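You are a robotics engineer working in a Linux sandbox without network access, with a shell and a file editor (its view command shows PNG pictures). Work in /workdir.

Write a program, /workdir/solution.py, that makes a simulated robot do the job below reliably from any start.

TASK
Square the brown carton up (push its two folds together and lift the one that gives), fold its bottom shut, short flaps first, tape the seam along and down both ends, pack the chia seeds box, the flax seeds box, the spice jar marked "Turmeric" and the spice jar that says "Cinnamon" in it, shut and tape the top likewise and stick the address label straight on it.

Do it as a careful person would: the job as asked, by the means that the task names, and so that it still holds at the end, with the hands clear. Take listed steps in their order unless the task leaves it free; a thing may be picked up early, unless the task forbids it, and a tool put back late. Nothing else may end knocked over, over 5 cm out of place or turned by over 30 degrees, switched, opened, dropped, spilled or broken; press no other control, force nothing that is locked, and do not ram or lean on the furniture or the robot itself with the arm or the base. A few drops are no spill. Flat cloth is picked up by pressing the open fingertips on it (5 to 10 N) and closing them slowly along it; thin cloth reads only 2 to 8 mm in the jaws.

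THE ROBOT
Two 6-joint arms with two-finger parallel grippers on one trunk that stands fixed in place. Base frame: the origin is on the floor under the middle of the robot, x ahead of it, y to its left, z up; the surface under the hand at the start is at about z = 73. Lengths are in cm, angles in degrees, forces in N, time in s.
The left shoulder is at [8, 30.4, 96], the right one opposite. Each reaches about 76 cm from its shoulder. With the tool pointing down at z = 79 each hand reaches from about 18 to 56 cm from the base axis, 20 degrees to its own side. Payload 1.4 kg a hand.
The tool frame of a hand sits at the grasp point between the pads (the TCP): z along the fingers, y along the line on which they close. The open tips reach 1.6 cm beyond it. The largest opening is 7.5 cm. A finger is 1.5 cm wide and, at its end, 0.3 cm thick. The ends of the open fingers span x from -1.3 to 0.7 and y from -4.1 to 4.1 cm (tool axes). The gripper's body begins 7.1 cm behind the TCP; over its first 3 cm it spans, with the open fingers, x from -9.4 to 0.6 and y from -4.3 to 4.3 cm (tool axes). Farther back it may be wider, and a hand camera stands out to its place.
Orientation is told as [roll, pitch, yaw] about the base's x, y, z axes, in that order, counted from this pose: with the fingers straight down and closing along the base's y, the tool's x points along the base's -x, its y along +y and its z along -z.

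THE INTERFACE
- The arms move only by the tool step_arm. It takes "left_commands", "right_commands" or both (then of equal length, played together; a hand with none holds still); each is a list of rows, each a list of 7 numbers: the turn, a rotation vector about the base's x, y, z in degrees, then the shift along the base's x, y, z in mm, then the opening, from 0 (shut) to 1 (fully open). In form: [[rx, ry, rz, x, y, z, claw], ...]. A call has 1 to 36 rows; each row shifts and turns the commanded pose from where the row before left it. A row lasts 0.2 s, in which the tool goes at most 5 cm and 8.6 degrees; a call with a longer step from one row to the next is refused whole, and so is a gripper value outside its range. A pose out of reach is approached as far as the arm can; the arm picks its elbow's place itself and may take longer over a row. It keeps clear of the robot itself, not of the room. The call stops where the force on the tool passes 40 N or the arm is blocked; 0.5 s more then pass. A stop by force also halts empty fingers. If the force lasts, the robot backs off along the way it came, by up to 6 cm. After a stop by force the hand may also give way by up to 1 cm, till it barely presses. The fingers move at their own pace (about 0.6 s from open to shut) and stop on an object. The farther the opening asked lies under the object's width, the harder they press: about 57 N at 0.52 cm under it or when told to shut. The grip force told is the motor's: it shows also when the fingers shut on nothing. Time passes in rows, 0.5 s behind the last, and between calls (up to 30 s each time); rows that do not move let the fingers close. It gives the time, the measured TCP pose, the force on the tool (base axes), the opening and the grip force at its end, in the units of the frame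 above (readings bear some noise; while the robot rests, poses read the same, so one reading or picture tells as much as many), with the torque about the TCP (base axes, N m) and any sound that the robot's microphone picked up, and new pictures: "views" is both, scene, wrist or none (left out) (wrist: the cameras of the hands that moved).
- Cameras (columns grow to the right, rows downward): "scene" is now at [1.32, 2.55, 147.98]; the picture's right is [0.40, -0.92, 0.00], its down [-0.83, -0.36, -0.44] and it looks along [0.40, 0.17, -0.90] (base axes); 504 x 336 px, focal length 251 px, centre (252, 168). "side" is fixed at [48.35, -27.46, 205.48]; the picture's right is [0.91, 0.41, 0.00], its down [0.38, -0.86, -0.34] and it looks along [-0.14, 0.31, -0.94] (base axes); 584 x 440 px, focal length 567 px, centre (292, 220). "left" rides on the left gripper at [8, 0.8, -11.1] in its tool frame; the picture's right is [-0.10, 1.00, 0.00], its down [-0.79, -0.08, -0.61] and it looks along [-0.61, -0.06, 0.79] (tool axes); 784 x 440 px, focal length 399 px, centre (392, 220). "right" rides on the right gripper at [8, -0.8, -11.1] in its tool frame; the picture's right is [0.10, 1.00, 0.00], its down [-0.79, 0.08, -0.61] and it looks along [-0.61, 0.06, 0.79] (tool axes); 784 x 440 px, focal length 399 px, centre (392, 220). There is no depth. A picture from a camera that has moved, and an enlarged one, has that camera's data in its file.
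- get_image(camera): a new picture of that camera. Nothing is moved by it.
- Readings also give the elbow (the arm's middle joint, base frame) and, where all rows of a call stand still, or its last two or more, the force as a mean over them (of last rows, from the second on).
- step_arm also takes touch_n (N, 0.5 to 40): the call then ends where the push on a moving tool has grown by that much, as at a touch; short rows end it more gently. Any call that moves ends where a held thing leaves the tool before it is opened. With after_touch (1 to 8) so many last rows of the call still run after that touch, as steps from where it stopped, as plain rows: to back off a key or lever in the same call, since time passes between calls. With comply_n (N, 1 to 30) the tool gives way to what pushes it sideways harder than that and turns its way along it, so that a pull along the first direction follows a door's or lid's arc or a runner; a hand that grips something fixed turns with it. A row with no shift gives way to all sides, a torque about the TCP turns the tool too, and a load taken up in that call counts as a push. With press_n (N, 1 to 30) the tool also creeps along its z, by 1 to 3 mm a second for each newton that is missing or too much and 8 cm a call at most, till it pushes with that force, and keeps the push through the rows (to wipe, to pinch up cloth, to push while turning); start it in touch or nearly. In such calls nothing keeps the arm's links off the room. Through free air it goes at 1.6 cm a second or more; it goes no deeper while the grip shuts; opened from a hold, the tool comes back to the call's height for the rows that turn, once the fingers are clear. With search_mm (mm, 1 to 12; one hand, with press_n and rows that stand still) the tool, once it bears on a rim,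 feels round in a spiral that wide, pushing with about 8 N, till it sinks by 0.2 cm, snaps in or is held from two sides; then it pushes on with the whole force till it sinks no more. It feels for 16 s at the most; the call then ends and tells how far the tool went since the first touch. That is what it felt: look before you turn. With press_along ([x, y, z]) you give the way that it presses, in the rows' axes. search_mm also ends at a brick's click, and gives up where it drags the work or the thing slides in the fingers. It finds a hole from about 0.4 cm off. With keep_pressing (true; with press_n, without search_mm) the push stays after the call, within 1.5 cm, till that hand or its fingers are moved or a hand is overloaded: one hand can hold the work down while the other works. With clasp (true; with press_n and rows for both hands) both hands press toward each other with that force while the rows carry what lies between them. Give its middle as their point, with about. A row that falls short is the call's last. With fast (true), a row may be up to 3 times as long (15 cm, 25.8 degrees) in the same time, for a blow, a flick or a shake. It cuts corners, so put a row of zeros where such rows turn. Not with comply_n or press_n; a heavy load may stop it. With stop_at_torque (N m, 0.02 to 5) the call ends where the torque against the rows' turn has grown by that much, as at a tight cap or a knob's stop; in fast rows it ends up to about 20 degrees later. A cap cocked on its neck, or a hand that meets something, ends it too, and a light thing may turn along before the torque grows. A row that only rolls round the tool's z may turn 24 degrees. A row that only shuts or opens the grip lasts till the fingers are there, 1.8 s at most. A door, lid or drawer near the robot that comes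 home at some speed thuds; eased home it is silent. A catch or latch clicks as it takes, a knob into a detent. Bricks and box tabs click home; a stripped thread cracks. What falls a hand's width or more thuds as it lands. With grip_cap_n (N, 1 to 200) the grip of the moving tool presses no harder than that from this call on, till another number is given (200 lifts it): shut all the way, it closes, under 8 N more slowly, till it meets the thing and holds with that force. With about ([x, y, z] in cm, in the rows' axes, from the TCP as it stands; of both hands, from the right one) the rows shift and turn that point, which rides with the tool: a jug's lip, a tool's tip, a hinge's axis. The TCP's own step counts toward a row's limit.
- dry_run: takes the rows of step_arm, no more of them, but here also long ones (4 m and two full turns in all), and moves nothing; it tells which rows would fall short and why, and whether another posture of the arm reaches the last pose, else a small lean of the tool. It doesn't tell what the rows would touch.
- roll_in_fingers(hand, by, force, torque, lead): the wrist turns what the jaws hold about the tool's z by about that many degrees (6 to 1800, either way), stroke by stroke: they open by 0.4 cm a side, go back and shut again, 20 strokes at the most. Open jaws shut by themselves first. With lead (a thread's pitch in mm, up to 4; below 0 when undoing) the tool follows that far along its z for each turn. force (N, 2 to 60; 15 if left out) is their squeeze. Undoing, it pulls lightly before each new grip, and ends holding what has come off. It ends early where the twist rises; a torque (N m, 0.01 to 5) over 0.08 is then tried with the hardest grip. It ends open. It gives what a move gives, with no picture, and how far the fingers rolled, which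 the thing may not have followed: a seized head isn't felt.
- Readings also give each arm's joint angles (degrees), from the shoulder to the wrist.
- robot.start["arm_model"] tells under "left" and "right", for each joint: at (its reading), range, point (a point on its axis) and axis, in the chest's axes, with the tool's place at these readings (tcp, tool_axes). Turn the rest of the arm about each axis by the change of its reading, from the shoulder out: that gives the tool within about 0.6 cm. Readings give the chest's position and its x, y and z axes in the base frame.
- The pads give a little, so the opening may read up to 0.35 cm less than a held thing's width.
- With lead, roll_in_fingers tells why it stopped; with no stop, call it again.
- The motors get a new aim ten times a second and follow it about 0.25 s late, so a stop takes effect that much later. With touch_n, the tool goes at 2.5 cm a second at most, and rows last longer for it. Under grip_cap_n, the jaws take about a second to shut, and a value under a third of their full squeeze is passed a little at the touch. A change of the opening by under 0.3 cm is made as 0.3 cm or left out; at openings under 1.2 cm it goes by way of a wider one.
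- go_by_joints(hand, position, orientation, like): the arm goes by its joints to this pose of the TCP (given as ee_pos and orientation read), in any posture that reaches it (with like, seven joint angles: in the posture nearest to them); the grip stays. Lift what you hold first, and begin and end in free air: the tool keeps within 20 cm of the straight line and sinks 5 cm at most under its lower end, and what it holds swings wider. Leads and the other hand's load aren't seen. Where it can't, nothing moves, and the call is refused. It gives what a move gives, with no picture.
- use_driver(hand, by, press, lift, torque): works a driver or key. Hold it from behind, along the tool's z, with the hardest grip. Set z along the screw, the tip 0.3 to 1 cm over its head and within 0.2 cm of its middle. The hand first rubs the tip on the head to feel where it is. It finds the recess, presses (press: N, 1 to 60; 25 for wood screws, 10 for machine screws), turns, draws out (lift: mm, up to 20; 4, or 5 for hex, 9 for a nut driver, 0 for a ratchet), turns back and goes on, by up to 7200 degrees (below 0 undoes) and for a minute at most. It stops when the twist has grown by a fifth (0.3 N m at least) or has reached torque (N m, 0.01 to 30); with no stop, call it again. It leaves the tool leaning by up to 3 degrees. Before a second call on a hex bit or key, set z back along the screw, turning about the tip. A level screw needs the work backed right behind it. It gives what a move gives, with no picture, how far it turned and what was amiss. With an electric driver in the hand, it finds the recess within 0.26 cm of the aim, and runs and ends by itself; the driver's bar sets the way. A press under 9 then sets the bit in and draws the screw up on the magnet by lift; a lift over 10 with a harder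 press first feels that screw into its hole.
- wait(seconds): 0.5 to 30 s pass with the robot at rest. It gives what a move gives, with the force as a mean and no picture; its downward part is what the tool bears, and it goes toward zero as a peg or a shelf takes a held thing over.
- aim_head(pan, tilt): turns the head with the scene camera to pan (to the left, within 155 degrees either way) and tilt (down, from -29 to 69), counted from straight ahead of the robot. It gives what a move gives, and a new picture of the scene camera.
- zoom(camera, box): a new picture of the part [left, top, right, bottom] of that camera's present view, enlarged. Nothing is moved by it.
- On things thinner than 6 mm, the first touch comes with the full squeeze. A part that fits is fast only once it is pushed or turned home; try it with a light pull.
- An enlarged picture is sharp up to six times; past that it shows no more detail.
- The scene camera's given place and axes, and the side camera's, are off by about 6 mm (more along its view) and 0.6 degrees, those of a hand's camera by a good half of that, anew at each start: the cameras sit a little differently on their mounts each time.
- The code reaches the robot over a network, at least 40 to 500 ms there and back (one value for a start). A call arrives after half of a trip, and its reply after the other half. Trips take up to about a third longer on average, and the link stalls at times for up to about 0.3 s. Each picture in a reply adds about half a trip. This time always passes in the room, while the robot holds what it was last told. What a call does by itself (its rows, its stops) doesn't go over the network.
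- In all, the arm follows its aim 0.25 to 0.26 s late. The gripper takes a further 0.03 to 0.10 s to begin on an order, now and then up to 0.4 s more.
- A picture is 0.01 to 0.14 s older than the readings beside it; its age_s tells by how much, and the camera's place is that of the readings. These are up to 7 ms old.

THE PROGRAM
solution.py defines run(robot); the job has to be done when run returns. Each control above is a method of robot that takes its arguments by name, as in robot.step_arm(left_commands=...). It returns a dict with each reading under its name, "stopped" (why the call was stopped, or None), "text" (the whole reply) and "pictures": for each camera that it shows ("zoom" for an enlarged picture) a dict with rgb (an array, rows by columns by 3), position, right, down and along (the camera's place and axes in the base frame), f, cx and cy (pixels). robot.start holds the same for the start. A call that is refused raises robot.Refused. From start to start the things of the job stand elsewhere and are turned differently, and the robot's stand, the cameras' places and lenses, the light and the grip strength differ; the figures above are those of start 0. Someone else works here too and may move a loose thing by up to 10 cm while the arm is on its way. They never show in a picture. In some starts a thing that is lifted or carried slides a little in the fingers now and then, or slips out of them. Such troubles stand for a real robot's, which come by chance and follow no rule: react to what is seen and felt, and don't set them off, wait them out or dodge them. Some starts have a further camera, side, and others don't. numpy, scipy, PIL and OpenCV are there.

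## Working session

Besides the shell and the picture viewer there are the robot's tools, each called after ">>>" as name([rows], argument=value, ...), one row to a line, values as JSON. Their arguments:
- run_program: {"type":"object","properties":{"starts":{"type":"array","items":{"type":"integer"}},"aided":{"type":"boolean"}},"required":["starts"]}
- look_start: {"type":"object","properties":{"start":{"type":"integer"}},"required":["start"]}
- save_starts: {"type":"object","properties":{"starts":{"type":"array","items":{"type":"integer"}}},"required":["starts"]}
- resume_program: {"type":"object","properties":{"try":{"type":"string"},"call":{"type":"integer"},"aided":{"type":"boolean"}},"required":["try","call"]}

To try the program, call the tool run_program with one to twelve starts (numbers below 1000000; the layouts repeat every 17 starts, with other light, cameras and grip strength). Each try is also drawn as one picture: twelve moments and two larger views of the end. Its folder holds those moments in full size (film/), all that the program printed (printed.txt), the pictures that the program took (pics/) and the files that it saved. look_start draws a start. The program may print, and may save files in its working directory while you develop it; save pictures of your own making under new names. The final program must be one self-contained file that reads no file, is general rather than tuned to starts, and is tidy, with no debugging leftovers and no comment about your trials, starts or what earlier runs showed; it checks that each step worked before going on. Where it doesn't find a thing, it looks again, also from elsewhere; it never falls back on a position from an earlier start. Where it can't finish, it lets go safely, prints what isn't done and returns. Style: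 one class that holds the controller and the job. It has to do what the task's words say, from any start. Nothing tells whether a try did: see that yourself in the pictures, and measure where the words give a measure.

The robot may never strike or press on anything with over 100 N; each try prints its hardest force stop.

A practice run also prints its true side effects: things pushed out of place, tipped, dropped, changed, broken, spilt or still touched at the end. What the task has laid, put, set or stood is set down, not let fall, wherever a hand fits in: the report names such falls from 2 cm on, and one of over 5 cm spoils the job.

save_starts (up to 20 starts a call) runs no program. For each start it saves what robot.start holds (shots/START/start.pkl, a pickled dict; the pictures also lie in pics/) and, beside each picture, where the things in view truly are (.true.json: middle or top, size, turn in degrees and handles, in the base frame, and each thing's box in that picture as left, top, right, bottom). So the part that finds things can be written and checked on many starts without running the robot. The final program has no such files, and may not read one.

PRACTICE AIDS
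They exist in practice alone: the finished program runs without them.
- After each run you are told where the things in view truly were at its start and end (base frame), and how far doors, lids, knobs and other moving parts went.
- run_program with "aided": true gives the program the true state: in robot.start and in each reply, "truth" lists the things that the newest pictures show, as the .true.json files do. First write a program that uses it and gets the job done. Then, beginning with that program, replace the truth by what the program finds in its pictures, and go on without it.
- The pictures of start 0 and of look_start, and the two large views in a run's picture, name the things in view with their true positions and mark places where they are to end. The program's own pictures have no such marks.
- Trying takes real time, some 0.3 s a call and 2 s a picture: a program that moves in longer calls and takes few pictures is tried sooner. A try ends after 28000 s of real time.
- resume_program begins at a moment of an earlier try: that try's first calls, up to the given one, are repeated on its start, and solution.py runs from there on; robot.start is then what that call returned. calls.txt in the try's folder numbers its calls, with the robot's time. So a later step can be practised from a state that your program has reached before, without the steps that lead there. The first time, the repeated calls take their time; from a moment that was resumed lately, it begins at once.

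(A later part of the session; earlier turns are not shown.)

```bash
cd /workdir && cat src/k_pack.py src/m_job.py
```

```text
    # ------------------------------------------------------------ packing

    def check_thing(self, name, hand):
        """Looks at a thing with the head and with a hand close to it. Returns the shift from where it was thought to be."""
        known, size = self.things[name], self.sizes[name]
        others = self.obstacles([name, 'table', 'trays', 'robot', 'room'])
        pictures = [dict(picture, solids=others)
                    for picture in (self.hand_picture(hand), self.look(corners(self.solids[name][0])))]
        fits = {posture: fit_model(pictures, self.model_of(name, known, posture), known, (.6, .6, 4), (.4, .2, .1, .05))
                for posture in self.dropped.get(name, [size])}
        values, quality = fits[size]
        seen = sum(edge_points(picture, self.model_of(name, known), known, .05)[2] for picture in pictures)
        self.note('check', values - known, quality, seen, *[q for _, q in fits.values()] * (len(fits) > 1))
        best = max(fits, key=lambda posture: fits[posture][1])
        if fits[best][1] > max(quality + .03, .25):
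            self.dropped[name] = [best]
            raise Trouble(f'the {name} rests on another side')
        if seen > 12 and quality < (.12 if fallen(size) else .2) * seen / (seen + 10):
            raise Trouble(f'the {name} is no longer where it was')
        return np.r_[(values - known)[:2], 0] * (seen > 12)

    def goods_plan(self, hand, name, grip, lowered, obstacles, cost):
        """How a hand takes one of the goods with a grip and lowers it through one of some rows of poses."""
        size = self.sizes[name]
        turns = np.arange(0, 360, 15 if size == JAR_SIZES[0] else 180)
        takes = shift(np.outer([7, 4.4, 0], Z)) @ (self.place_of(name) @ turn(Z, turns) @ grip)[:, None]
        taking = self.rate(hand, takes, self.obstacles([name]), opening=jaws_for(size), other=())
        self.load[hand] = goods_load(size, grip)
        lowering = self.rate(hand, lowered @ grip, obstacles, opening=max(4.6, size[1] + .5), other=())
        self.load[hand] = None
        lowering = np.minimum(lowering, self.rate(hand, lowered[:, -1:] @ grip, self.solids['table'] + self.solids['trays'], other=()))
        upside_down = turns / 400 * (size == JAR_SIZES[1])
        first = np.argmax(taking - abs(self.solve(hand, takes[:, -1])[0][:, 5]) / 500 - upside_down)
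        last = np.argmax(lowering - cost)
        return {'rating': min(taking[first], lowering[last]), 'hand': hand, 'grip': grip, 'take': takes[first],
                'lowering': lowering[last], 'lowered': lowered[last], 'cost': cost[last] + upside_down[first]}

    def packing_plans(self, name):
        """Ways to stand one of the goods in its place in the carton. Over the flaps it may be tilted for more reach."""
        jar = name in JARS
        heading, inset, tilt = grid([-90, -80, -102, -115] if jar else [-90], [0, .25], [0, 15, 28, 40])
        along, across = PLACES[name]
        places = carton_top(self.carton) @ standing(along - np.sign(along) * inset, across, heading, -HEIGHT)
        lifts, shares = np.array([HEIGHT + FLAP + 1.2, 13, 9, 5, 2.5, 0]), np.array([1, .85, .65, .45, .28, .12])
        obstacles = self.obstacles(['table', name] + [('lower', wall) for wall in range(4)])
        plans = []
        for hand, side in SIDE.items():
            axis = np.cross(unit((places[0, :3, 3] - (6, 30 * side, 0)) * (1, 1, 0)), Z)
            lowered = (shift(np.outer(lifts, Z) + places[:, None, :3, 3]) @ turn(axis, np.outer(tilt, shares), 6.5 * Z)
                       @ pose(places[:, None, :3, :3]))
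            plans += [self.goods_plan(hand, name, goods_grip(self.sizes[name], lean, offset), lowered, obstacles,
                                      tilt / 500 + inset / 2 + abs(lean - 15) / 200 + offset**2 / 10)
                      for lean, offset in zip(*grid(np.arange(0, 41, 5), [0] if jar else [1.1, 1.5, 2]))]
        return plans

    def free_spots(self, name, hand):
        """Free spots near one of the goods that are handy for a hand: x, y, the heading from its shoulder, and a cost."""
        x, y = grid(np.arange(self.table_edge + 4, 60, 1.), np.arange(-25, 45, 1.))
        points = np.column_stack([x, y, 0 * x + TABLE + 5])
        tray, half = self.solids['trays'][0]
        off_rim = abs(box_distance(points, (tray, half + 99 * Z)))
        room = np.min([box_distance(points, solid) for solid in self.obstacles(['table', 'trays', 'robot', name])], 0)
        offsets = points - (6, 30 * SIDE[hand], 0)
        radius, heading = np.hypot(*offsets.T[:2]), np.degrees(np.arctan2(offsets[:, 1], offsets[:, 0]))
        in_carton = np.linalg.norm(points - self.carton['frame'][:3, 3], axis=1) < 15
        cost = np.maximum(radius - 38, 30 - radius) + 9 * (np.maximum(6 - room, 0) + np.maximum(4 - off_rim, 0) + 9 * in_carton)
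        best = np.argsort(cost + np.hypot(x - self.things[name][0], y - self.things[name][1]) / 3)[:36:3]
        return np.column_stack([x, y, heading, cost / 50])[best]

    def standing_plans(self, name, spots, twists, grips):
        """Ways to stand one of the goods on one of some spots, turned by one of some twists, with one of some grips."""
        index, twist = grid(range(len(spots)), twists)
        x, y, heading, cost = spots[index].T
        frames = standing(x, y, heading + twist, self.floor_at(x, y)) @ np.linalg.inv(own_foot(self.sizes[name]))
        lowered, obstacles = shift(np.outer([8, 2.5, 0], Z)) @ frames[:, None], self.obstacles(['table', 'trays', name])
        return [self.goods_plan(hand, name, goods_grip(self.sizes[name], lean, 0, side), lowered, obstacles,
                                cost + abs(lean - 15) / 200) for hand in SIDE for lean, side in grips]

    def stand_goods_up(self, name):
        """Stands one of the goods that has fallen over up again, and looks for it anew."""
        spots = np.vstack([self.free_spots(name, hand) for hand in SIDE])
        plans = self.standing_plans(name, spots, np.arange(0, 360, 30), list(zip(*grid([25, 35, 45, 55], [1, -1]))))
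        plan = self.best_plan(f'stand the {name} up', plans)
        self.note('stand up', name, plan['hand'], plan['rating'], plan['take'][-1, :3, 2], plan['lowered'][-1, :3, 3])
        self.carry_goods(name, plan['hand'], plan['grip'], plan['take'], plan['lowered'])
        self.park()
        self.dropped[name] = THINGS[name][2]
        self.find_things([name], self.overview())
        if fallen(self.sizes[name]):
            raise Trouble(f'the {name} does not stand')

    def pack(self, name):
        """Takes one of the goods and stands it in the carton, by way of a handier spot if need be."""
        if fallen(self.sizes[name]):
            self.stand_goods_up(name)
        for attempt in range(2):
            plans = self.packing_plans(name)
            direct = attempt or max(plan['rating'] for plan in plans) > .15
            if not direct:
                spots = self.free_spots(name, max(plans, key=lambda plan: plan['lowering'])['hand'])
                twists = np.arange(0, 360, 15) if name in JARS else [0, 180, 15, 195, -15, 165]
                plans = self.standing_plans(name, spots, twists, [(lean, 1) for lean in range(-45, 46, 15)])
            plan = self.best_plan('pack the ' + name, plans)
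            self.note(name, direct, plan['hand'], plan['rating'], plan['grip'][:3, 2], plan['lowered'][-1, :3, 3])
            self.carry_goods(name, plan['hand'], plan['grip'], plan['take'], plan['lowered'])
            if direct:
                self.packed[name], self.solids[name] = np.linalg.inv(self.carton['frame']) @ plan['lowered'][-1], []
                self.check_packed(name, plan['hand'])
                self.settle_packet(name, plan)
                return

    def check_packed(self, name, hand):
        """Takes the hand away and measures the carton and, if the head can see it, the thing just put in."""
        self.park(hand)
        self.check_carton(skew=0, flaps=3)
        if name not in JARS:
            place = self.carton['frame'] @ self.packed[name]
            picture = dict(self.look(corners(slab(place, self.sizes[name]))), solids=carton_solids(self.carton))
            guesses = [(*apply(place, offset * X)[:2], yaw_of(place)) for offset in np.arange(-.8, 3, .8)]
            values, quality = fit_best([picture], lambda v: packet_model(v, place[2, 3], self.sizes[name]), guesses,
                                       (.5, .5, 4), blurs=(.35, .18, .08))
            self.note('packed', apply(np.linalg.inv(self.carton['frame']), np.r_[values[:2], 0])[:2], values[2] - yaw_of(place), quality)
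            if quality > .2:
                self.packed[name] = np.linalg.inv(self.carton['frame']) @ standing(*values, place[2, 3])

    def settle_packet(self, name, plan):
        """Slides a packet towards the far wall if it has come down so near that the jar in front of it would not fit."""
        hand, planned = plan['hand'], plan['lowered']
        for _ in range(2):
            short = PLACES[name][1] - self.packed[name][1, 3]
            if short < .4:
                return
            ahead = short * self.carton['frame'][:3, 1]
            moved_by = (self.carton['frame'] @ self.packed[name] - planned[-1])[:3, 3] * (1, 1, 0)
            way = shift(moved_by + .7 * ahead) @ planned @ plan['grip']
            self.travel(hand, way[0], 5.4, hold=1)
            correction = self.steer(hand, way, step=1.2)
            self.grip(hand, 0, hold=7, grip_cap_n=10)
            pushed = shift(ahead + .1 * Z) @ way[-1] @ correction
            self.move(hand, pushing(pushed, ahead / short), step=.4, hold=3)
            self.move(hand, pushed, opening=self.width(hand) + 1, hold=3)
            self.move(hand, *way[-2::-1][:4], hold=0)
            self.packed[name] = shift(short * Y) @ self.packed[name]
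            self.check_packed(name, hand)

    def carry_goods(self, name, hand, grip, take, lowered):
        size, way = self.sizes[name], lowered @ grip
        self.park(OTHER[hand])
        self.travel(hand, take[1], jaws_for(size), hold=2)
        take = shift(self.check_thing(name, hand)) @ take
        self.steer(hand, [take[1], shift(1.3 * Z) @ take[2], take[2]])
        self.grip(hand, 0, hold=7, grip_cap_n=20 if name in JARS or fallen(size) else 16)
        self.note('width', self.width(hand), self.fingertip(hand) - apply(take[2], TIP * Z))
        if abs(self.width(hand) - size[1] + .1) > .5:
            raise Trouble('did not get hold of the ' + name)
        self.load[hand], self.solids[name] = dict(goods_load(size, grip), name=name, taken=take[2]), []
        self.move(hand, take[0], step=1.2, hold=0)
        self.travel(hand, way[0], hold=1)
        correction = self.steer(hand, [*way[:-1], shift(.9 * Z) @ way[-1]], step=1.2)
        self.move(hand, shift(-.2 * Z) @ way[-1] @ correction, step=.5, hold=2)
        self.note('down', self.fingertip(hand) - apply(way[-1], TIP * Z))
        self.load[hand], self.solids[name] = None, [slab(lowered[-1], size)]
        foot = lowered[-1] @ own_foot(size)
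        self.things[name] = np.r_[foot[:2, 3], yaw_of(foot)]
        self.move(hand, way[-1] @ correction, opening=self.width(hand) + 1, hold=3)
        self.move(hand, *way[-2::-1][:4], hold=0)

    # ------------------------------------------------------------ the job

    def set_upright(self, place):
        """Stands the lying carton up at a place."""
        for _ in range(3):
            if not lying(self.carton):
                return
            if abs(self.carton['skew'] - 90) > 12:
                self.square_up()
            self.align_carton()
            before = self.carton
            self.stand_up(*self.free_place(*place))
            self.check_carton(before, flaps=5)
        raise Trouble('the carton does not stand')

    def lay_over(self):
        """Tips the carton, whose upper end is taped shut, on to its side."""
        for _ in range(3):
            if lying(self.carton):
                return
            self.face_carton(-70)
            self.place_carton(*self.free_place(*TAPING_PLACE[:2], np.clip(yaw_of(self.carton['frame']), -95, -47)))
            before = self.carton
            self.tumble_carton(49.5, self.free_place(46, -16, -90)[1])
            self.check_carton(before, skew=0)
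        raise Trouble('the carton does not tip over')

    def back_off(self, hand):
        """Lets go of a flap and draws the hand a little away from all that it is near."""
        frame = self.aim[hand][0]
        if not self.load[hand] and self.opening[hand] == 0 and self.width(hand) > .1:
            self.grip(hand, min(self.width(hand) + 1.5, FULL_OPENING))
        directions = unit([Z, Z - frame[:3, 2], .2 * Z - frame[:3, 2], Z - X, Z + Y, Z - Y])
        ways = shift(directions[:, None] * np.array([1, 2.5, 4, 6])[:, None]) @ frame
        angles, margin = self.solve(hand, ways)
        room = np.minimum(self.clearance(hand, angles, self.obstacles()), 2).mean(1)
        if room.max() < 2 and margin.min(1).max() > 0:
            self.move(hand, *ways[np.argmax(room - 9 * (margin.min(1) < 0))], step=1.2)

    def put_down(self, hand):
        """Sets what a hand holds back where it was taken; the label stays in the fingers."""
        name = self.load[hand]['name']
        if name == 'tape gun':
            self.lay_gun(self.gun_rest)
        elif name != 'label':
            down = self.load[hand]['taken']
            self.travel(hand, shift(6 * Z) @ down)
            self.move(hand, down, step=.8, hold=2)
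            self.load[hand] = None
            self.grip(hand, jaws_for(self.sizes[name]))
            self.note_thing(name, self.things[name])
            self.move(hand, shift(7 * Z) @ down)

    def free_hands(self):
        """Stops all pushing, sets down what the hands hold and parks them."""
        self.follow({hand: [self.hand_pose(hand)] for hand in SIDE}, step=3)
        for hand in SIDE:
            name = self.load[hand] and self.load[hand]['name']
            if name and name != 'label' and self.width(hand) < 1:
                self.load[hand] = None
                if name in PLACES:
                    self.dropped[name] = THINGS[name][2]
                    self.things[name][:2] = self.fingertip(hand)[:2]
        for hand in sorted(SIDE, key=lambda hand: bool(self.load[hand])):
            self.back_off(hand)
        for hand in sorted(SIDE, key=lambda hand: bool(self.load[hand])):
            if self.load[hand]:
                self.put_down(hand)
            self.park(hand)

    def recover(self):
        """Frees the hands and looks where everything is now."""
        self.free_hands()
        if self.solids['unknown']:
            return
        picture = self.overview()
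        self.take_tone_of_wood(picture)
        peeled = self.label_plan and self.label_plan['peeled']
        self.find_things([name for name in THINGS if name not in self.packed and not (name == 'label' and peeled)], picture)
        self.search(self.find_gun, picture, self.solids['trays'][1][0][:3, 3])
        may_tip = self.carton['skew'] > 75 if lying(self.carton) else self.carton['upper'].min() > 80 and not self.packed
        self.find_carton(self.carton, *[tipped(self.carton, *WORK_SPOT[:2])] * bool(may_tip))

    def steps(self):
        def closing(end):
            return [(f'fold the short {end} flaps', self.shut_short_flaps), (f'fold the long {end} flaps', self.shut_long_flaps),
                    (f'tape the {end}', self.tape_shut)]

        return [('look the table over', self.survey), ('square the carton up', self.square_up),
                ('stand the carton bottom up', lambda: self.set_upright(FOLDING_PLACE)), *closing('bottom'),
                ('tip the carton over', self.lay_over), ('stand the carton upright', lambda: self.set_upright(PACKING_PLACE)),
                *((f'pack the {name}', lambda name=name: self.pack(name)) for name in PLACES), *closing('top'),
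                ('stick the label on', self.stick_label), ('put the tape gun back', self.return_gun),
                ('take the hands away', self.park)]

    def insist(self, step):
        """Tries a step a few times. Returns None once it has worked, else what went wrong."""
        for attempt in range(5):
            self.whim = .12 * attempt
            try:
                if attempt:
                    self.recover()
                step()
                return None
            except (Trouble, self.robot.Refused, ArithmeticError, LookupError, ValueError, cv2.error) as error:
                trouble = str(error)
                self.note('TROUBLE', trouble)
        return trouble

    def do_job(self):
        steps = self.steps()
        for index, (_, step) in enumerate(steps):
            trouble = self.insist(step)
            if trouble:
                self.insist(self.free_hands)
                print(f'Gave up: {trouble}. Not done:', ', '.join(name for name, _ in steps[index:]))
                return
        print('The carton is packed, taped and labelled.')
```

```bash
cd /workdir && cat src/j_tape.py && ./lg 098_start162 . 60 200 | head -70
```

```text
    # ------------------------------------------------------------ taping

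    def roller_way(self, path):
        """Waypoints for the gun. A row has the roller's place along the seam and over it, the tilt and the push."""
        along, over, tilt, push_along, push_up = np.array(path, float).T
        top, held = carton_top(self.carton), self.load['right']['frame']
        frames = (top @ shift(np.outer(along, X) + np.outer(over, Z)) @ turn(Y, tilt) @ pose(np.column_stack([-Z, X, -Y]))
                  @ shift(-ROLLER) @ np.linalg.inv(held))
        pushes = np.outer(push_along, top[:3, 0]) + np.outer(push_up, Z)
        return [pushing(frame, push, apply(held, ROLLER)) for frame, push in zip(frames, pushes)]

    def roller_place(self):
        """Where the roller is along the seam, across it and over it."""
        return apply(np.linalg.inv(carton_top(self.carton)) @ self.hand_pose('right') @ self.load['right']['frame'], ROLLER)

    def gun_sweep(self, way):
        """The balls that the right arm and the gun pass through on a way."""
        centres, radii = self.along('right', np.array([frame for frame, _ in way]))
        return centres.reshape(-1, 3), np.tile(radii, len(way))

    def hold_long_flaps(self, other):
        """Presses both long flaps shut with the left fingers near the seam's left end. Returns their pose."""
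        angles, openings = np.array([45, 60, 75, 90]), [7.5, 7.5, 6.8, 4.9, 3.8, 3.4]
        heights = np.r_[9, 6, 4.6 * cos(angles) + .1]
        lean, side = grid([35, 45, 55], [1, -1])
        grips = tool(np.outer(sin(lean), X) - np.outer(cos(lean), Z), -np.outer(side, X), np.zeros(3))
        aside = 3.2 * (sin(self.carton['upper'][NEAR]) - sin(self.carton['upper'][FAR]))
        tips = np.column_stack([np.full(6, -5), aside * np.array([1, 1, 1, .5, 0, 0]), heights])
        way = self.choose('hold the long flaps', 'left', carton_top(self.carton) @ shift(tips) @ grips[:, None],
                          self.obstacles(['carton']), abs(lean - 45) / 20, opening=np.array(openings), other=other)
        self.travel('left', way[0], FULL_OPENING, hold=0)
        self.move('left', way[1], step=1.2)
        for frame, angle, opening in zip(way[2:], angles, openings[2:]):
            self.move('left', pushing(frame, -16 * sin(angle) * Z), opening=opening)
        picture = self.look(corners(slab(carton_top(self.carton), (LENGTH, WIDTH, FLAP))))
        if any(flute_angle(picture, self.carton, wall, .055) is not None for wall in (NEAR, FAR)):
            raise Trouble('the long flaps did not shut')
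        self.carton, = self.with_flaps([90], NEAR, FAR)
        return way[-1]

    def hold_edge(self, gun_way):
        """Moves the left fingertips from the seam to the far edge of the carton's top, and presses there. Returns their pose."""
        place, lean, heading, roll = grid([-6, -2, 2, 6], [30, 45, 58], [-90, -65, -40, -15, 10], [0, 45, -45, 90, -90, 180])
        ahead = np.column_stack([cos(heading), sin(heading), 0 * heading])
        grips = tool(ahead * sin(lean)[:, None] - np.outer(cos(lean), Z), -ahead, np.outer(place, X) + (WIDTH / 2 - .9) * Y)
        ways = carton_top(self.carton) @ shift([(0, 0, 3.5), (0, 0, .3)]) @ (grips @ turn(Z, roll))[:, None]
        cost = abs(lean - 30) / 40 + abs(place) / 15 + abs(sin(roll)) / 5
        above, down = self.choose('steady the carton', 'left', ways, self.obstacles(), cost,
                                  lambda k: {'left': [pushing(ways[k, 1], -16 * Z)] * len(gun_way) + [ways[k, 0]], 'right': gun_way},
                                  opening=0, tips=4, other=self.gun_sweep(gun_way))
        seam = self.aim['left'][0]
        self.move('left', seam, shift(3.5 * Z) @ seam)
        self.travel('left', above, 0, hold=0)
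        self.move('left', down, pushing(down, -16 * Z), step=1)
        return down

    def roll_tape(self, path, backing=None, **options):
        """Leads the roller along a path, against the left hand's hold if given. Returns what was heard."""
        ways = {'right': self.roller_way(path)}
        if backing is not None:
            along = carton_top(self.carton)[:3, 0]
            ways['left'] = [pushing(backing, -16 * Z - .7 * row[3] * along) for row in path]
        self.heard = ''
        self.follow(ways, **{'step': .6, 'hold': 2, **options})
        self.note('roll', self.roller_place(), self.heard.replace('heard:', '')[:24])
        if np.linalg.norm(self.roller_place()[::2] - path[-1][:2]) > 2.8:
            raise Trouble('the roller got stuck')
        return self.heard

    def tape_right_end(self, backing):
        """Rolls up the right end wall and over its edge. Returns where along the seam it has felt that wall."""
        end, on = ROLLER_END, ROLLER_RADIUS
        for low in -4.1, -3.3:
            self.roll_tape([(end + 2, low, 5, 0, 0)], step=1.5)
            sounds = self.roll_tape([(end, low, 5, 0, 0), (end, low, 5, -5, 0)], backing, hold=3)
            wall = self.roller_place()[0] - .3
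            sounds += self.roll_tape([(end, -.6, 5, -5, 0)], backing)
            wall = max(wall, self.roller_place()[0])
            clear = max(wall, end) + .7
            self.roll_tape([(wall, -.6, 5, 0, 0), (clear, -.6, 5, 0, 0)], backing, step=.8)
            if 'rip' in sounds and 'snap' not in sounds:
                break
        for inside in wall - 2.7, wall - 4:
            self.roll_tape([(clear, 2, 5, 0, 0), (inside, 2, 5, 0, 0), (inside, on - .7, 5, 0, 0)], step=.8)
            if self.roller_place()[0] < wall - 2:
                break
        self.roll_tape([(inside - 1, on, 5, 0, -6)])
        if self.roller_place()[2] < .1:
            raise Trouble('the roller slipped off the edge')
        return wall

    def tape_seam(self):
        """Runs tape up the right end wall, along the seam and down the left end wall, and cuts it there."""
        end, on, low = ROLLER_END, ROLLER_RADIUS, -4.5
        start = [(end + 2, -4, 5, 0, 0), (end, -4, 5, -5, 0), (end + .7, 2, 5, 0, 0), (end - 3, on, 5, 0, -6)]
        along = [(1, on, 0, 0, -6), (-4, on, -20, 0, -6), (-7, on, -45, 0, -6), (-8.3, on, -58, 0, -5)]
        down = [(-end, -1.2, -58, 0, 0), (-end, -1.2, -58, 5, 0), (-end, low, -58, 5, 0)]
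        cut = [(-end, low, tilt, 5, 0) for tilt in (-38, -31, -24, -17)]
        away = [(-end - 3, low + 1, -38, 0, 0), (-end - 3, 4, -38, 0, 0)]

        def over(beyond):
            return [(-8.5, 1.6, -58, 0, 0), (beyond, 1.6, -58, 0, 0), (beyond, -1.2, -58, 0, 0)]

        self.travel('right', self.roller_way([(end + 5.5, -3, 5, 0, 0)])[0][0], hold=3)
        self.measure_gun()
        backing = self.hold_long_flaps(self.gun_sweep(self.roller_way(start + along[:1])))
        beyond = min(self.tape_right_end(backing) - 2 * end - .4, -end - .6)
        self.roll_tape(along[:1])
        backing = self.hold_edge(self.roller_way(along + over(beyond) + down + cut[:2] + away))
        self.roll_tape(along[1:], backing)
        level = self.roller_place()[2]
        for farther in 0, 1:
            self.roll_tape(over(beyond - farther)[farther:], backing)
            if self.roller_place()[2] < level - .9:
                break
        sunk = np.array([0, np.clip(self.roller_place()[2] - level + 2.1, 0, 1.2), 0, 0, 0])
        self.roll_tape(np.array([over(beyond - farther)[-1], *down[:2]]) - sunk, backing, hold=3)
        self.roll_tape(down[2:], backing)
        for row in cut:
            if 'snap' in self.roll_tape([row], backing):
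                break
        self.roll_tape([(*row[:3], 0, 0), *away], backing, step=1.5, hold=0)
        self.move('left', backing, shift(4 * Z) @ backing, hold=0)
        self.park('left')

    def is_taped(self):
        """Whether the flaps lie shut and the seam and the end wall that the head sees show the colour of tape."""
        if self.carton['upper'][[NEAR, FAR]].min() < 78:
            return False
        top = carton_top(self.carton)
        self.clear_view(corners(slab(top, (LENGTH + 2, WIDTH, 0))))
        picture = self.look(corners(box(top, (-12, -8, -6), (12, 8, 0))), 4)

        def blueness(points):
            return tones(sample(picture['rgb'], project(picture, apply(top, points))[None])[0])[:, 1]

        def strip(across):
            return blueness(np.column_stack(grid(np.linspace(-8, 8, 17), across, [-.3])))

        def tail(across):
            return blueness(np.column_stack(grid([-LENGTH / 2 - BOARD], across, np.linspace(-1.2, -3.6, 5))))

        self.note('tape', np.array([np.median(part(across)) for part in (strip, tail) for across in ([-.8, .8], [-5, 5])]))
        return all(np.mean(part([-.8, .8]) < np.median(part([-5, 5])) - .3) > .7 for part in (strip, tail))

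    def tape_shut(self):
        """Tapes the seam, lays the gun down and looks whether the tape holds the flaps."""
        if not self.is_taped():
            self.shut_long_flaps()
            self.fetch_gun()
            self.tape_seam()
            self.lay_gun(self.gun_rest)
            self.check_carton(*self.with_flaps([42], NEAR, FAR), skew=0, flaps=(6, 0, 6, 0))
            if not self.is_taped():
                raise Trouble('the tape does not hold the seam')
        self.carton = dict(self.carton, upper=np.full(4, 90.), taped=True)
 cal 0.06 [-0.56 -0.3 0.01 0.14 -0.28 -0.46] []
 found label 0.50 [ 39.72 22.38 270.15] (9.0, 5.8, 7.5)
 found chia seeds box 0.42 [34.59 12.21 5.32] (5.6, 3.6, 7.4)
 found flax seeds box 0.33 [45.38 12.31 -4.18] (5.6, 3.6, 7.4)
 found turmeric jar 0.40 [34.5 3.68 0.01] (4.1, 4.1, 7.4)
 found cinnamon jar 0.36 [44.73 3.7 -0 ] (4.1, 4.1, 7.4)
 cal 0.07 [-0.26 -0.49 -0.27 0.06 -0.65 -0.25] [ 0 -0.03 0 0.02]
 found label 0.52 [ 39.94 22.72 270.19] (9.0, 5.8, 7.5)
 found chia seeds box 0.42 [34.74 12.48 5.63] (5.6, 3.6, 7.4)
 found flax seeds box 0.32 [45.62 12.58 -4.24] (5.6, 3.6, 7.4)
 found turmeric jar 0.38 [34.61 3.89 0.21] (4.1, 4.1, 7.4)
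 found cinnamon jar 0.36 [44.86 3.91 -0.09] (4.1, 4.1, 7.4)
[66] 00looktablover t=162 real=249 cpu=38
 pinned 0.09 0.12
 m q=1.33 at [ 50.7 -12.2 79.8] yaw -96.8 skew 18 up [ 0 0 -0 -0] [104] C=[50.1, -12.7, 73.2] yaw -96.0 tilt 0
[109] STOP [
 left now [66.1, 66.8, 0.0, 64.1, 26.6, 123.8, -37.5] F [0.3, -1.0, 0.3]
 right now [11.8, 50.9, 0.0, 66.3, 69.3, 86.5, 106.3] F [-2.9, -0.8, 0.8]
[111] in ['square_up', 'overbend', 'follow', 'send', 'send']
 TROUBLE an arm was stopped: stopped in row 34 (right hand): the force on the tool passed its limit at 40 N (the readings are from after the stop)
 found label 0.52 [ 39.94 22.72 270.16] (9.0, 5.8, 7.5)
 found chia seeds box 0.43 [34.74 12.49 5.28] (5.6, 3.6, 7.4)
 found flax seeds box 0.24 [45.61 12.87 1.66] (5.6, 3.6, 7.4)
 found turmeric jar 0.38 [34.6 3.9 0.09] (4.1, 4.1, 7.4)
 found cinnamon jar 0.24 [45.62 8.67 0 ] (4.1, 4.1, 7.4)
 SEARCH q=1.36 at [ 50.8 -11.5 79.8] yaw -94.3 skew 87 up [ 0 0 -0 0] [127] C=[50.3, -12.0, 73.2] yaw -94.0 tilt 0
 m q=1.35 at [ 51.3 -12.9 79.8] yaw -91.9 skew 91 up [ 0 0 -0 0] [140] C=[50.7, -13.4, 73.2] yaw -92.0 tilt 0 rightW=91
[140] 01squaup t=409 real=473 cpu=66
 m q=1.17 at [ 39.9 -15.8 84.3] yaw -85.8 skew 88 up [ 2 -2 -2 1] [154] C=[32.6, -16.7, 84.4] yaw -85.0 tilt 90 rightW=87
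[154] 02stanbottup t=448 real=506 cpu=69
 m q=1.18 at [ 40 -15.1 84.3] yaw -86.1 skew 87 up [ 2 23 -1 2] [169] C=[32.6, -16.0, 84.4] yaw -85.0 tilt 90 rightB=28 rightW=86
 m q=1.16 at [ 39.9 -15.1 84.3] yaw -86.0 skew 86 up [ 1 21 -2 29] [184] C=[32.6, -16.0, 84.4] yaw -85.0 tilt 90 rightB=28 rightW=85
 m q=1.26 at [ 40 -14.7 84.3] yaw -85.0 skew 87 up [-1 66 -4 63] [197] C=[32.7, -15.7, 84.4] yaw -85.0 tilt 90 rightB=66
[197] 03foldshorbottflap t=568 real=614 cpu=77
 m q=1.18 at [ 47 -18.2 84.3] yaw -47.7 skew 87 up [ 1 65 -5 64] [211] C=[41.5, -23.2, 84.4] yaw -47.0 tilt 90
 m q=1.22 at [ 47.2 -18.5 84.3] yaw -47.9 skew 87 up [-2 89 42 88] [231] C=[41.4, -23.3, 84.4] yaw -48.0 tilt 90
 m q=1.27 at [ 47.3 -18.5 84.3] yaw -48.1 skew 89 up [42 86 35 89] [247] C=[41.6, -23.5, 84.4] yaw -48.0 tilt 90 frontB=42
[247] 04foldlongbottflap t=704 real=738 cpu=85
 gun [-0.18 0.26 0.63 0.1 0.9 0.29] 0.47
 m q=1.16 at [ 47.5 -18.5 84.3] yaw -46.7 skew 89 up [88 86 89 89] [307] C=[42.0, -23.6, 84.4] yaw -47.0 tilt 90 backB=90 frontB=90 leftB=90 rightB=90 rightW=90
 tape [-1.16 -0.39 -1.19 -0.47]
[308] 05tapebott t=858 real=928 cpu=90
 m q=1.35 at [ 50 -15.9 79.8] yaw -84.1 skew 90 up [ 0 -0 0 0] [319] C=[49.3, -16.3, 86.5] yaw -84.0 tilt 180 frontB=90 leftB=90 rightW=90
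[319] 06tipover t=894 real=962 cpu=93
 m q=1.21 at [ 34.2 -14 78.2] yaw -100.5 skew 90 up [ 2 -2 -1 1] [333] C=[40.3, -15.6, 78.0] yaw -100.0 tilt 90 backB=90 frontB=90 rightB=90 rightW=90
[333] 07stanupri t=931 real=994 cpu=96
 chia seeds box True right 0.29 [-0.5 -0 -0.87] [ 35.98 -17.61 73.7 ]
 m q=1.18 at [ 34.2 -14 78.2] yaw -100.4 skew 90 up [ 2 -3 0 2] [356] C=[40.3, -15.6, 78.0] yaw -100.0 tilt 90 rightW=90
 packed [3.16 2.02] -2.01 0.56
[357] 08packchiaseedbox t=984 real=1046 cpu=99
[357] in ['pack', 'best_plan', 'best', 'best']
 TROUBLE found no way to pack the flax seeds box
 found label 0.53 [ 39.94 22.72 270.16] (9.0, 5.8, 7.5)
 found flax seeds box 0.25 [45.67 12.81 -1.13] (5.6, 3.6, 7.4)
 found turmeric jar 0.46 [34.63 3.9 -0.12] (4.1, 4.1, 7.4)
 found cinnamon jar 0.19 [44.91 8.45 0.01] (4.1, 4.1, 7.4)
 SEARCH q=1.18 at [ 34.2 -13.9 78.2] yaw -100.5 skew 90 up [ 2 -2 -2 2] [372] C=[40.3, -15.6, 78.0] yaw -100.0 tilt 90 rightW=90
[372] in ['pack', 'best_plan', 'best', 'best']
 TROUBLE found no way to pack the flax seeds box
 found label 0.53 [ 39.94 22.71 270.11] (9.0, 5.8, 7.5)
```

```bash
cd /workdir && cat src/c_control.py | sed -n 1,314p
```

```text
class CartonPacker:
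    """Controls the two arms and does the job."""

    def __init__(self, robot):
        self.robot = robot
        self.reading = robot.start
        self.random = np.random.default_rng(0)
        self.heard = ''
        self.whim = 0  # how far choices may stray from the best, so that a second try differs from the first
        # What the calibration finds: the joints' offsets and give under load, and how bases and cameras sit.
        self.errors = {hand: np.zeros(10) for hand in SIDE}
        self.base_error = {hand: np.eye(4) for hand in SIDE}
        self.mount_error = {hand: np.eye(4) for hand in SIDE}
        self.head_error = np.eye(4)
        self.head = None
        # What each arm was last told: as the controller knows it, and as pose and wrench in the room.
        self.told = {hand: self.read_pose(hand) for hand in SIDE}
        self.aim = {hand: (self.hand_pose(hand), np.zeros(6)) for hand in SIDE}
        self.opening = {hand: self.reading[hand + '_gripper_width'] for hand in SIDE}
        self.load = {hand: None for hand in SIDE}
        # Obstacles by name, each a list of boxes.
        self.solids = {
            'table': [box(np.eye(4), (10, -120, 50), (150, 120, TABLE))],
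            'robot': [box(np.eye(4), (-30, -43, 80), (17.3, 43, 89.5)), box(np.eye(4), (-14, -5, 88), (0, 5, 145)),
                      box(np.eye(4), (-14, -11, 139), (7, 11, 160))],
            'room': [box(np.eye(4), (-30, 68, 50), (150, 120, 200)), box(np.eye(4), (80, -120, 50), (150, 120, 200))],
            'unknown': [box(np.eye(4), (10, -120, 50), (150, 120, 83)), box(np.eye(4), (62, -12, 50), (99, 60, 105))]}
        self.carton = None
        self.things = {}
        self.sizes = {name: sizes[0] for name, (_, _, sizes) in THINGS.items()}
        self.dropped = {}  # for goods that have slipped from a hand, the sizes in which they may now be seen
        self.wood = None
        self.table_edge = None
        self.gun_home = self.gun_rest = None
        self.label_plan = None
        self.packed = {}

    # ------------------------------------------------------------ readings and kinematics

    def call(self, name, **arguments):
        reply = getattr(self.robot, name)(**arguments)
        if 'left_ee_pos' in reply:
            self.reading = reply
        self.heard += ''.join(line for line in reply['text'].splitlines() if line.startswith('heard'))
        return reply

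    def read_pose(self, hand):
        rotation = Rotation.from_euler('xyz', self.reading[hand + '_orientation'], degrees=True).as_matrix()
        return pose(rotation @ DOWN, self.reading[hand + '_ee_pos'])

    @staticmethod
    def joint_error(hand, angles, errors):
        return errors[:6] + np.r_[0, errors[6:10], 0] * own_weight(hand, angles)

    def hand_angles(self, hand):
        angles = inverse(hand, self.read_pose(hand))[0]
        return angles + self.joint_error(hand, angles, self.errors[hand])

    def pose_at(self, hand, angles):
        return self.base_error[hand] @ forward(hand, angles)[0]

    def hand_pose(self, hand):
        """Where the hand truly is."""
        return self.pose_at(hand, self.hand_angles(hand))

    def fingertip(self, hand):
        return apply(self.hand_pose(hand), TIP * Z)

    def width(self, hand):
        return self.reading[hand + '_gripper_width']

    def solve(self, hand, frames):
        """True joint angles for poses, and their margin to the limits and to full stretch in degrees."""
        angles, slack = inverse(hand, np.linalg.inv(self.base_error[hand]) @ frames)
        read = angles - self.errors[hand][:6]
        margin = np.minimum(read - LOWER - (0, 0, 0, 0, 6, 0), UPPER - (0, 0, 0, 0, 6, 0) - read).min(-1)
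        return angles, np.minimum(margin, 8 * slack)

    def aimed_angles(self, hand):
        return self.solve(hand, self.aim[hand][0])[0]

    # ------------------------------------------------------------ keeping clear

    def balls(self, hand, angles=None, opening=None):
        angles = self.aimed_angles(hand) if angles is None else angles
        opening = self.opening[hand] if opening is None else opening
        load = self.load[hand]['balls'] if self.load[hand] else np.zeros((0, 4))
        centres, radii = arm_balls(hand, angles, opening, load)
        return apply(self.base_error[hand], centres), radii

    def obstacles(self, without=()):
        solids = dict(self.solids)
        if self.carton and 'carton' not in without:
            solids.update({name: [panel] for name, panel in carton_panels(self.carton).items()})
            solids['packed'] = [slab(self.carton['frame'] @ place, self.sizes[name]) for name, place in self.packed.items()]
        return [solid for name, group in solids.items() if name not in without for solid in group]

    def clearance(self, hand, angles, obstacles, opening=None, tips=0, other=None):
        """The room around an arm in each posture; so many balls from each fingertip up do not count.

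        other holds the other arm's balls, as it stands if left out; () leaves that arm out.
        """
        centres, radii = self.balls(hand, angles, opening)
        centres, radii = centres[..., 2 * tips:, :], radii[2 * tips:]
        room = np.full(centres.shape[:-2], 9.)
        flat = centres.reshape(-1, 3)
        low, high = flat.min(0) - 9, flat.max(0) + 9
        for solid in obstacles:
            extent = corners(solid).reshape(-1, 3)
            if (extent.max(0) > low).all() and (extent.min(0) < high).all():
                room = np.minimum(room, (box_distance(centres[..., :-2, :], solid) - radii[:-2]).min(-1))
        other = self.along(OTHER[hand], self.aim[OTHER[hand]][0]) if other is None else other
        own = (centres[..., -4:, :], radii[-4:] - .5)
        pairs = [(centres[..., :-13, :], radii[:-13], *own)] + ([(centres, widened(radii), *other)] if other else [])
        for mine, my_radii, theirs, their_radii in pairs:
            square = ((mine**2).sum(-1)[..., :, None] + (theirs**2).sum(-1)[..., None, :]
                      - 2 * mine @ np.swapaxes(theirs, -1, -2))
            gaps = np.sqrt(np.maximum(square, 0)) - my_radii[:, None] - their_radii
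            room = np.minimum(room, gaps.min((-1, -2)) - .5)
        return room

    def rate(self, hand, candidates, obstacles, **options):
        """How comfortably the arm passes each row of poses: below 0 it cannot, 1 is ample."""
        angles, margin = self.solve(hand, candidates)
        jump = abs(np.diff(angles, axis=1)).max((1, 2), initial=0)
        rating = np.minimum(np.minimum((margin.min(1) - 1) / 8, (100 - jump) / 20), 1.)
        hopeful = np.flatnonzero(rating > -.5)
        for part in np.array_split(hopeful, len(hopeful) * candidates.shape[1] // 1500 + 1):
            if len(part):
                room = self.clearance(hand, angles[part], obstacles, **options).min(1)
                rating[part] = np.minimum(rating[part], room / 1.2)
        return rating

    def permitted(self, ways):
        """Whether the controller, which has its own measure of the robot's bulk, would let hands follow ways."""
        rows, lead_in, length = {}, 8, max(map(len, ways.values()))
        for hand, way in ways.items():
            frames = self.commands(hand, [with_wrench(waypoint) for waypoint in (*way, *[way[-1]] * (length - len(way)))])
            approach = forward(hand, np.linspace(*inverse(hand, np.array([self.told[hand], frames[0]]))[0], lead_in))[0]
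            rows[hand + '_commands'] = [[*row, .5] for row in steps_between(np.concatenate([approach, frames])).tolist()]
        short = re.findall(r'fall short: row ([\d, ]+)', self.call('dry_run', **rows)['text'])
        return all(int(numbers.split()[-1]) < lead_in for numbers in short)

    def best(self, what, rating, cost=0, ways_of=None):
        """The index of the best of the rated ways to do something; ways_of gives the hands' ways for a dry run."""
        merit, rating = rating - cost + self.whim * self.random.uniform(size=len(rating)), rating.copy()
        for _ in range(40):
            if rating.max() <= -.15:
                break
            index = int(np.argmax(np.where(rating > min(.2, rating.max() - .05), merit, -np.inf)))
            if ways_of is None or self.permitted(ways_of(index)):
                return index
            rating[index] = -1
        raise Trouble('found no way to ' + what)

    def best_plan(self, what, plans):
        return plans[self.best(what, *np.array([(plan['rating'], plan['cost']) for plan in plans]).T)]

    def choose(self, what, hand, candidates, obstacles, cost=0, ways_of=None, **options):
        return candidates[self.best(what, self.rate(hand, candidates, obstacles, **options), cost, ways_of)]

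    def along(self, hand, frames, opening=None):
        """An arm's balls at each of some poses."""
        centres, radii = self.balls(hand, self.solve(hand, frames)[0], opening)
        return centres, widened(radii)

    def plan(self, hand, start, goal, obstacles):
        """Joint angles at the corners of a free way (two trees of postures grown towards each other)."""
        weights = np.array([.7, .7, .6, .4, .35, .25])
        ends = np.array([start, goal])
        end_room = self.clearance(hand, ends, obstacles) - .25

        def free(a, b):
            steps = int(np.linalg.norm((b - a) * weights) / 1.2) + 2
            way = a + (b - a) * np.linspace(0, 1, steps)[:, None]
            from_ends = np.linalg.norm((way[:, None] - ends) * weights, axis=-1)
            needed = np.minimum((end_room + .12 * np.maximum(from_ends - 2, 0)).min(1), 2.5)
            same_posture = abs(self.solve(hand, self.pose_at(hand, way))[0] - way).max() < 2
            return same_posture and (self.clearance(hand, way, obstacles) >= needed).all()

        way = [start, goal] if free(start, goal) else None
        trees = [[[start]], [[goal]]]
        low, high = LOWER + self.errors[hand][:6] + 8, UPPER + self.errors[hand][:6] - 8
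        for attempt in range(1500):
            if way:
                break
            grown, met = trees[attempt % 2], trees[1 - attempt % 2]
            spread = self.random.uniform(8, 50)
            wish = start + (goal - start) * self.random.uniform() + self.random.normal(0, spread, 6) + (0, -10, 0, 0, 0, 0)
            wish = np.clip(wish, low + (0, 0, 15, 0, 8, 0), high - (0, 0, 0, 0, 8, 0))
            branch = min(grown, key=lambda b: np.linalg.norm((b[-1] - wish) * weights))
            wish = branch[-1] + (wish - branch[-1]) * min(1, 35 / np.linalg.norm((wish - branch[-1]) * weights))
            if free(branch[-1], wish):
                grown.append(branch + [wish])
                for twig in sorted(met, key=lambda b: np.linalg.norm((b[-1] - wish) * weights))[:2]:
                    if free(wish, twig[-1]):
                        way = (grown[-1] + twig[::-1])[::-1 if attempt % 2 else 1]
                        break
        if not way:
            raise Trouble(f'found no free way for the {hand} arm')
        for _ in range(12 if len(way) > 2 else 0):
            a, b = np.sort(self.random.uniform(-.5, len(way) - .5, 2)).clip(0, len(way) - 1)
            first, last = (way[int(t)] + (way[math.ceil(t)] - way[int(t)]) * (t % 1) for t in (a, b))
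            if math.ceil(b) - int(a) > 1 and free(first, last):
                way = way[:math.ceil(a)] + [first, last] + way[int(b) + 1:]
        return way

    # ------------------------------------------------------------ moving

    def follow(self, ways, step=2., hold=1, openings=None, **options):
        """Leads hands through waypoints, each a pose or (pose, wrench that the hand exerts about its TCP).

        The joints are soft, so a wrench is made by aiming each joint as far beyond its place as it will give.
        """
        traces = {hand: [self.aim[hand]] for hand in ways}
        for waypoints in zip(*ways.values()):
            legs, count = {}, 1
            for hand, waypoint in zip(ways, waypoints):
                first, pushed = traces[hand][-1]
                last, push = with_wrench(waypoint)
                turned, moved = between(first, last), last[:3, 3] - first[:3, 3]
                legs[hand] = first, pushed, turned, moved, push - pushed
                effort = np.linalg.norm((push - pushed) * (1, 1, 1, .05, .05, .05))
                count = max(count, math.ceil(np.linalg.norm(moved) / step + effort / 2.5 - 1e-6),
                            math.ceil(np.linalg.norm(turned) / min(7, 3 + 2 * step) + effort / 5 - 1e-6))
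            for hand, (first, pushed, turned, moved, more) in legs.items():
                traces[hand] += [(pose(spin(turned * t) @ first[:3, :3], first[:3, 3] + moved * t), pushed + more * t)
                                 for t in np.arange(1, count + 1) / count]
        self.opening.update(openings or {})
        targets = {hand: self.commands(hand, trace[1:] + trace[-1:] * hold) for hand, trace in traces.items()}
        reply = self.send(targets, options)
        self.aim.update({hand: trace[-1] for hand, trace in traces.items()})
        return reply

    def commands(self, hand, trace):
        """The poses to tell the controller so that the hand takes the poses and exerts the wrenches."""
        frames, wrenches = np.array([t[0] for t in trace]), np.array([t[1] for t in trace])
        angles, margin = self.solve(hand, frames)
        if margin.min() < -10:
            raise Trouble(f'the {hand} arm cannot reach that far')
        if self.load[hand]:
            lift = self.load[hand]['weight'] * Z
            wrenches[:, :3] += lift
            wrenches[:, 3:] += np.cross(frames[:, :3, :3] @ self.load[hand]['centre'], lift)
        angles = angles + joint_torques(hand, angles, wrenches) / STIFFNESS \
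            - self.joint_error(hand, angles, self.errors[hand])
        return forward(hand, np.clip(angles, LOWER + (.5, .5, 16, .5, 2, .5), UPPER - (.5, .5, .5, .5, 2, .5)))[0]

    def send(self, targets, options):
        """Turns the poses into rows and plays them."""
        moves = {hand: steps_between(np.array([self.told[hand], *frames])) for hand, frames in targets.items()}
        splits = np.max([np.maximum(np.linalg.norm(move[:, :3], axis=1) / 8.4, np.linalg.norm(move[:, 3:], axis=1) / 49)
                         for move in moves.values()], 0).astype(int) + 1
        rows = {hand: [[*row, min(1., self.opening[hand] / FULL_OPENING)]
                       for row in np.repeat(move / splits[:, None], splits, 0).round(5).tolist()]
                for hand, move in moves.items()}
        total = int(splits.sum())
        for part in np.array_split(np.arange(total), math.ceil(total / 36)):
            reply = self.call('step_arm', **{hand + '_commands': rows[hand][part[0]:part[-1] + 1] for hand in rows},
                              **options)
            if reply['stopped'] or 'out of reach' in reply['text']:
                for hand in rows:
                    self.stay(hand)
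                raise Trouble('an arm was stopped: ' + str(reply['stopped'] or 'out of reach'))
        self.told.update({hand: frames[-1] for hand, frames in targets.items()})
        return reply

    def stay(self, hand):
        """Tells a stopped arm to stay where it is, so that its aim is known again."""
        self.told[hand], self.aim[hand] = self.read_pose(hand), (self.hand_pose(hand), np.zeros(6))
        with contextlib.suppress(self.robot.Refused):
            self.call('go_by_joints', hand=hand, position=self.reading[hand + '_ee_pos'],
                      orientation=self.reading[hand + '_orientation'], like=self.reading[hand + '_joint angles'])

    def move(self, hand, *waypoints, opening=None, **options):
        return self.follow({hand: waypoints}, openings=None if opening is None else {hand: opening}, **options)

    def grip(self, hand, opening, hold=3, **options):
        return self.move(hand, self.aim[hand], opening=opening, hold=hold, **options)

    def steer(self, hand, frames, step=1.):
        """Leads a hand through poses, the first in free air, and makes up at each for its lag. Returns that correction."""
        correction = np.eye(4)
        for frame, limit in zip(frames, itertools.chain([3], itertools.repeat(1.4))):
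            self.move(hand, frame @ correction, step=step, hold=2)
            lag = np.linalg.inv(self.hand_pose(hand)) @ frame
            self.note('steer', frame[:3, :3] @ lag[:3, 3], between(self.hand_pose(hand), frame))
            if np.linalg.norm(apply(lag, TIP * Z) - TIP * Z) > limit:
                raise Trouble(f'something is in the way of the {hand} hand')
            correction = correction @ lag
        return correction

    def travel(self, hand, goal, opening=None, without=(), **options):
        """Takes a hand to a pose round all that is in its way."""
        if opening is not None and abs(opening - self.opening[hand]) > .05:
            self.grip(hand, opening, hold=1)
        angles = self.solve(hand, goal)[0]
        way = self.plan(hand, self.aimed_angles(hand), angles, self.obstacles(without))
        frames = []
        for a, b in zip(way, way[1:]):
            fine = self.pose_at(hand, a + (b - a) * np.linspace(0, 1, 12)[:, None])
            count = max(np.linalg.norm(np.diff(fine[:, :3, 3], axis=0), axis=1).sum() / 3.4,
                        np.linalg.norm(between(fine[:-1], fine[1:]), axis=1).sum() / 6, abs(b - a).max() / 7)
            if count > .01:
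                speeds = np.r_[.5, np.ones(math.ceil(count) - 1), .5]
                frames += list(self.pose_at(hand, a + (b - a) * (np.cumsum(speeds) / speeds.sum())[:, None]))
        return self.move(hand, *frames, goal, step=4.5, **options)

    def park(self, *hands):
        for hand in hands or SIDE:
            goal = standing(20, 55 * SIDE[hand], 60 * SIDE[hand], 100) @ pose(DOWN)
            if not np.allclose(goal, self.aim[hand][0], atol=.01):
                self.travel(hand, goal, hold=0)
```

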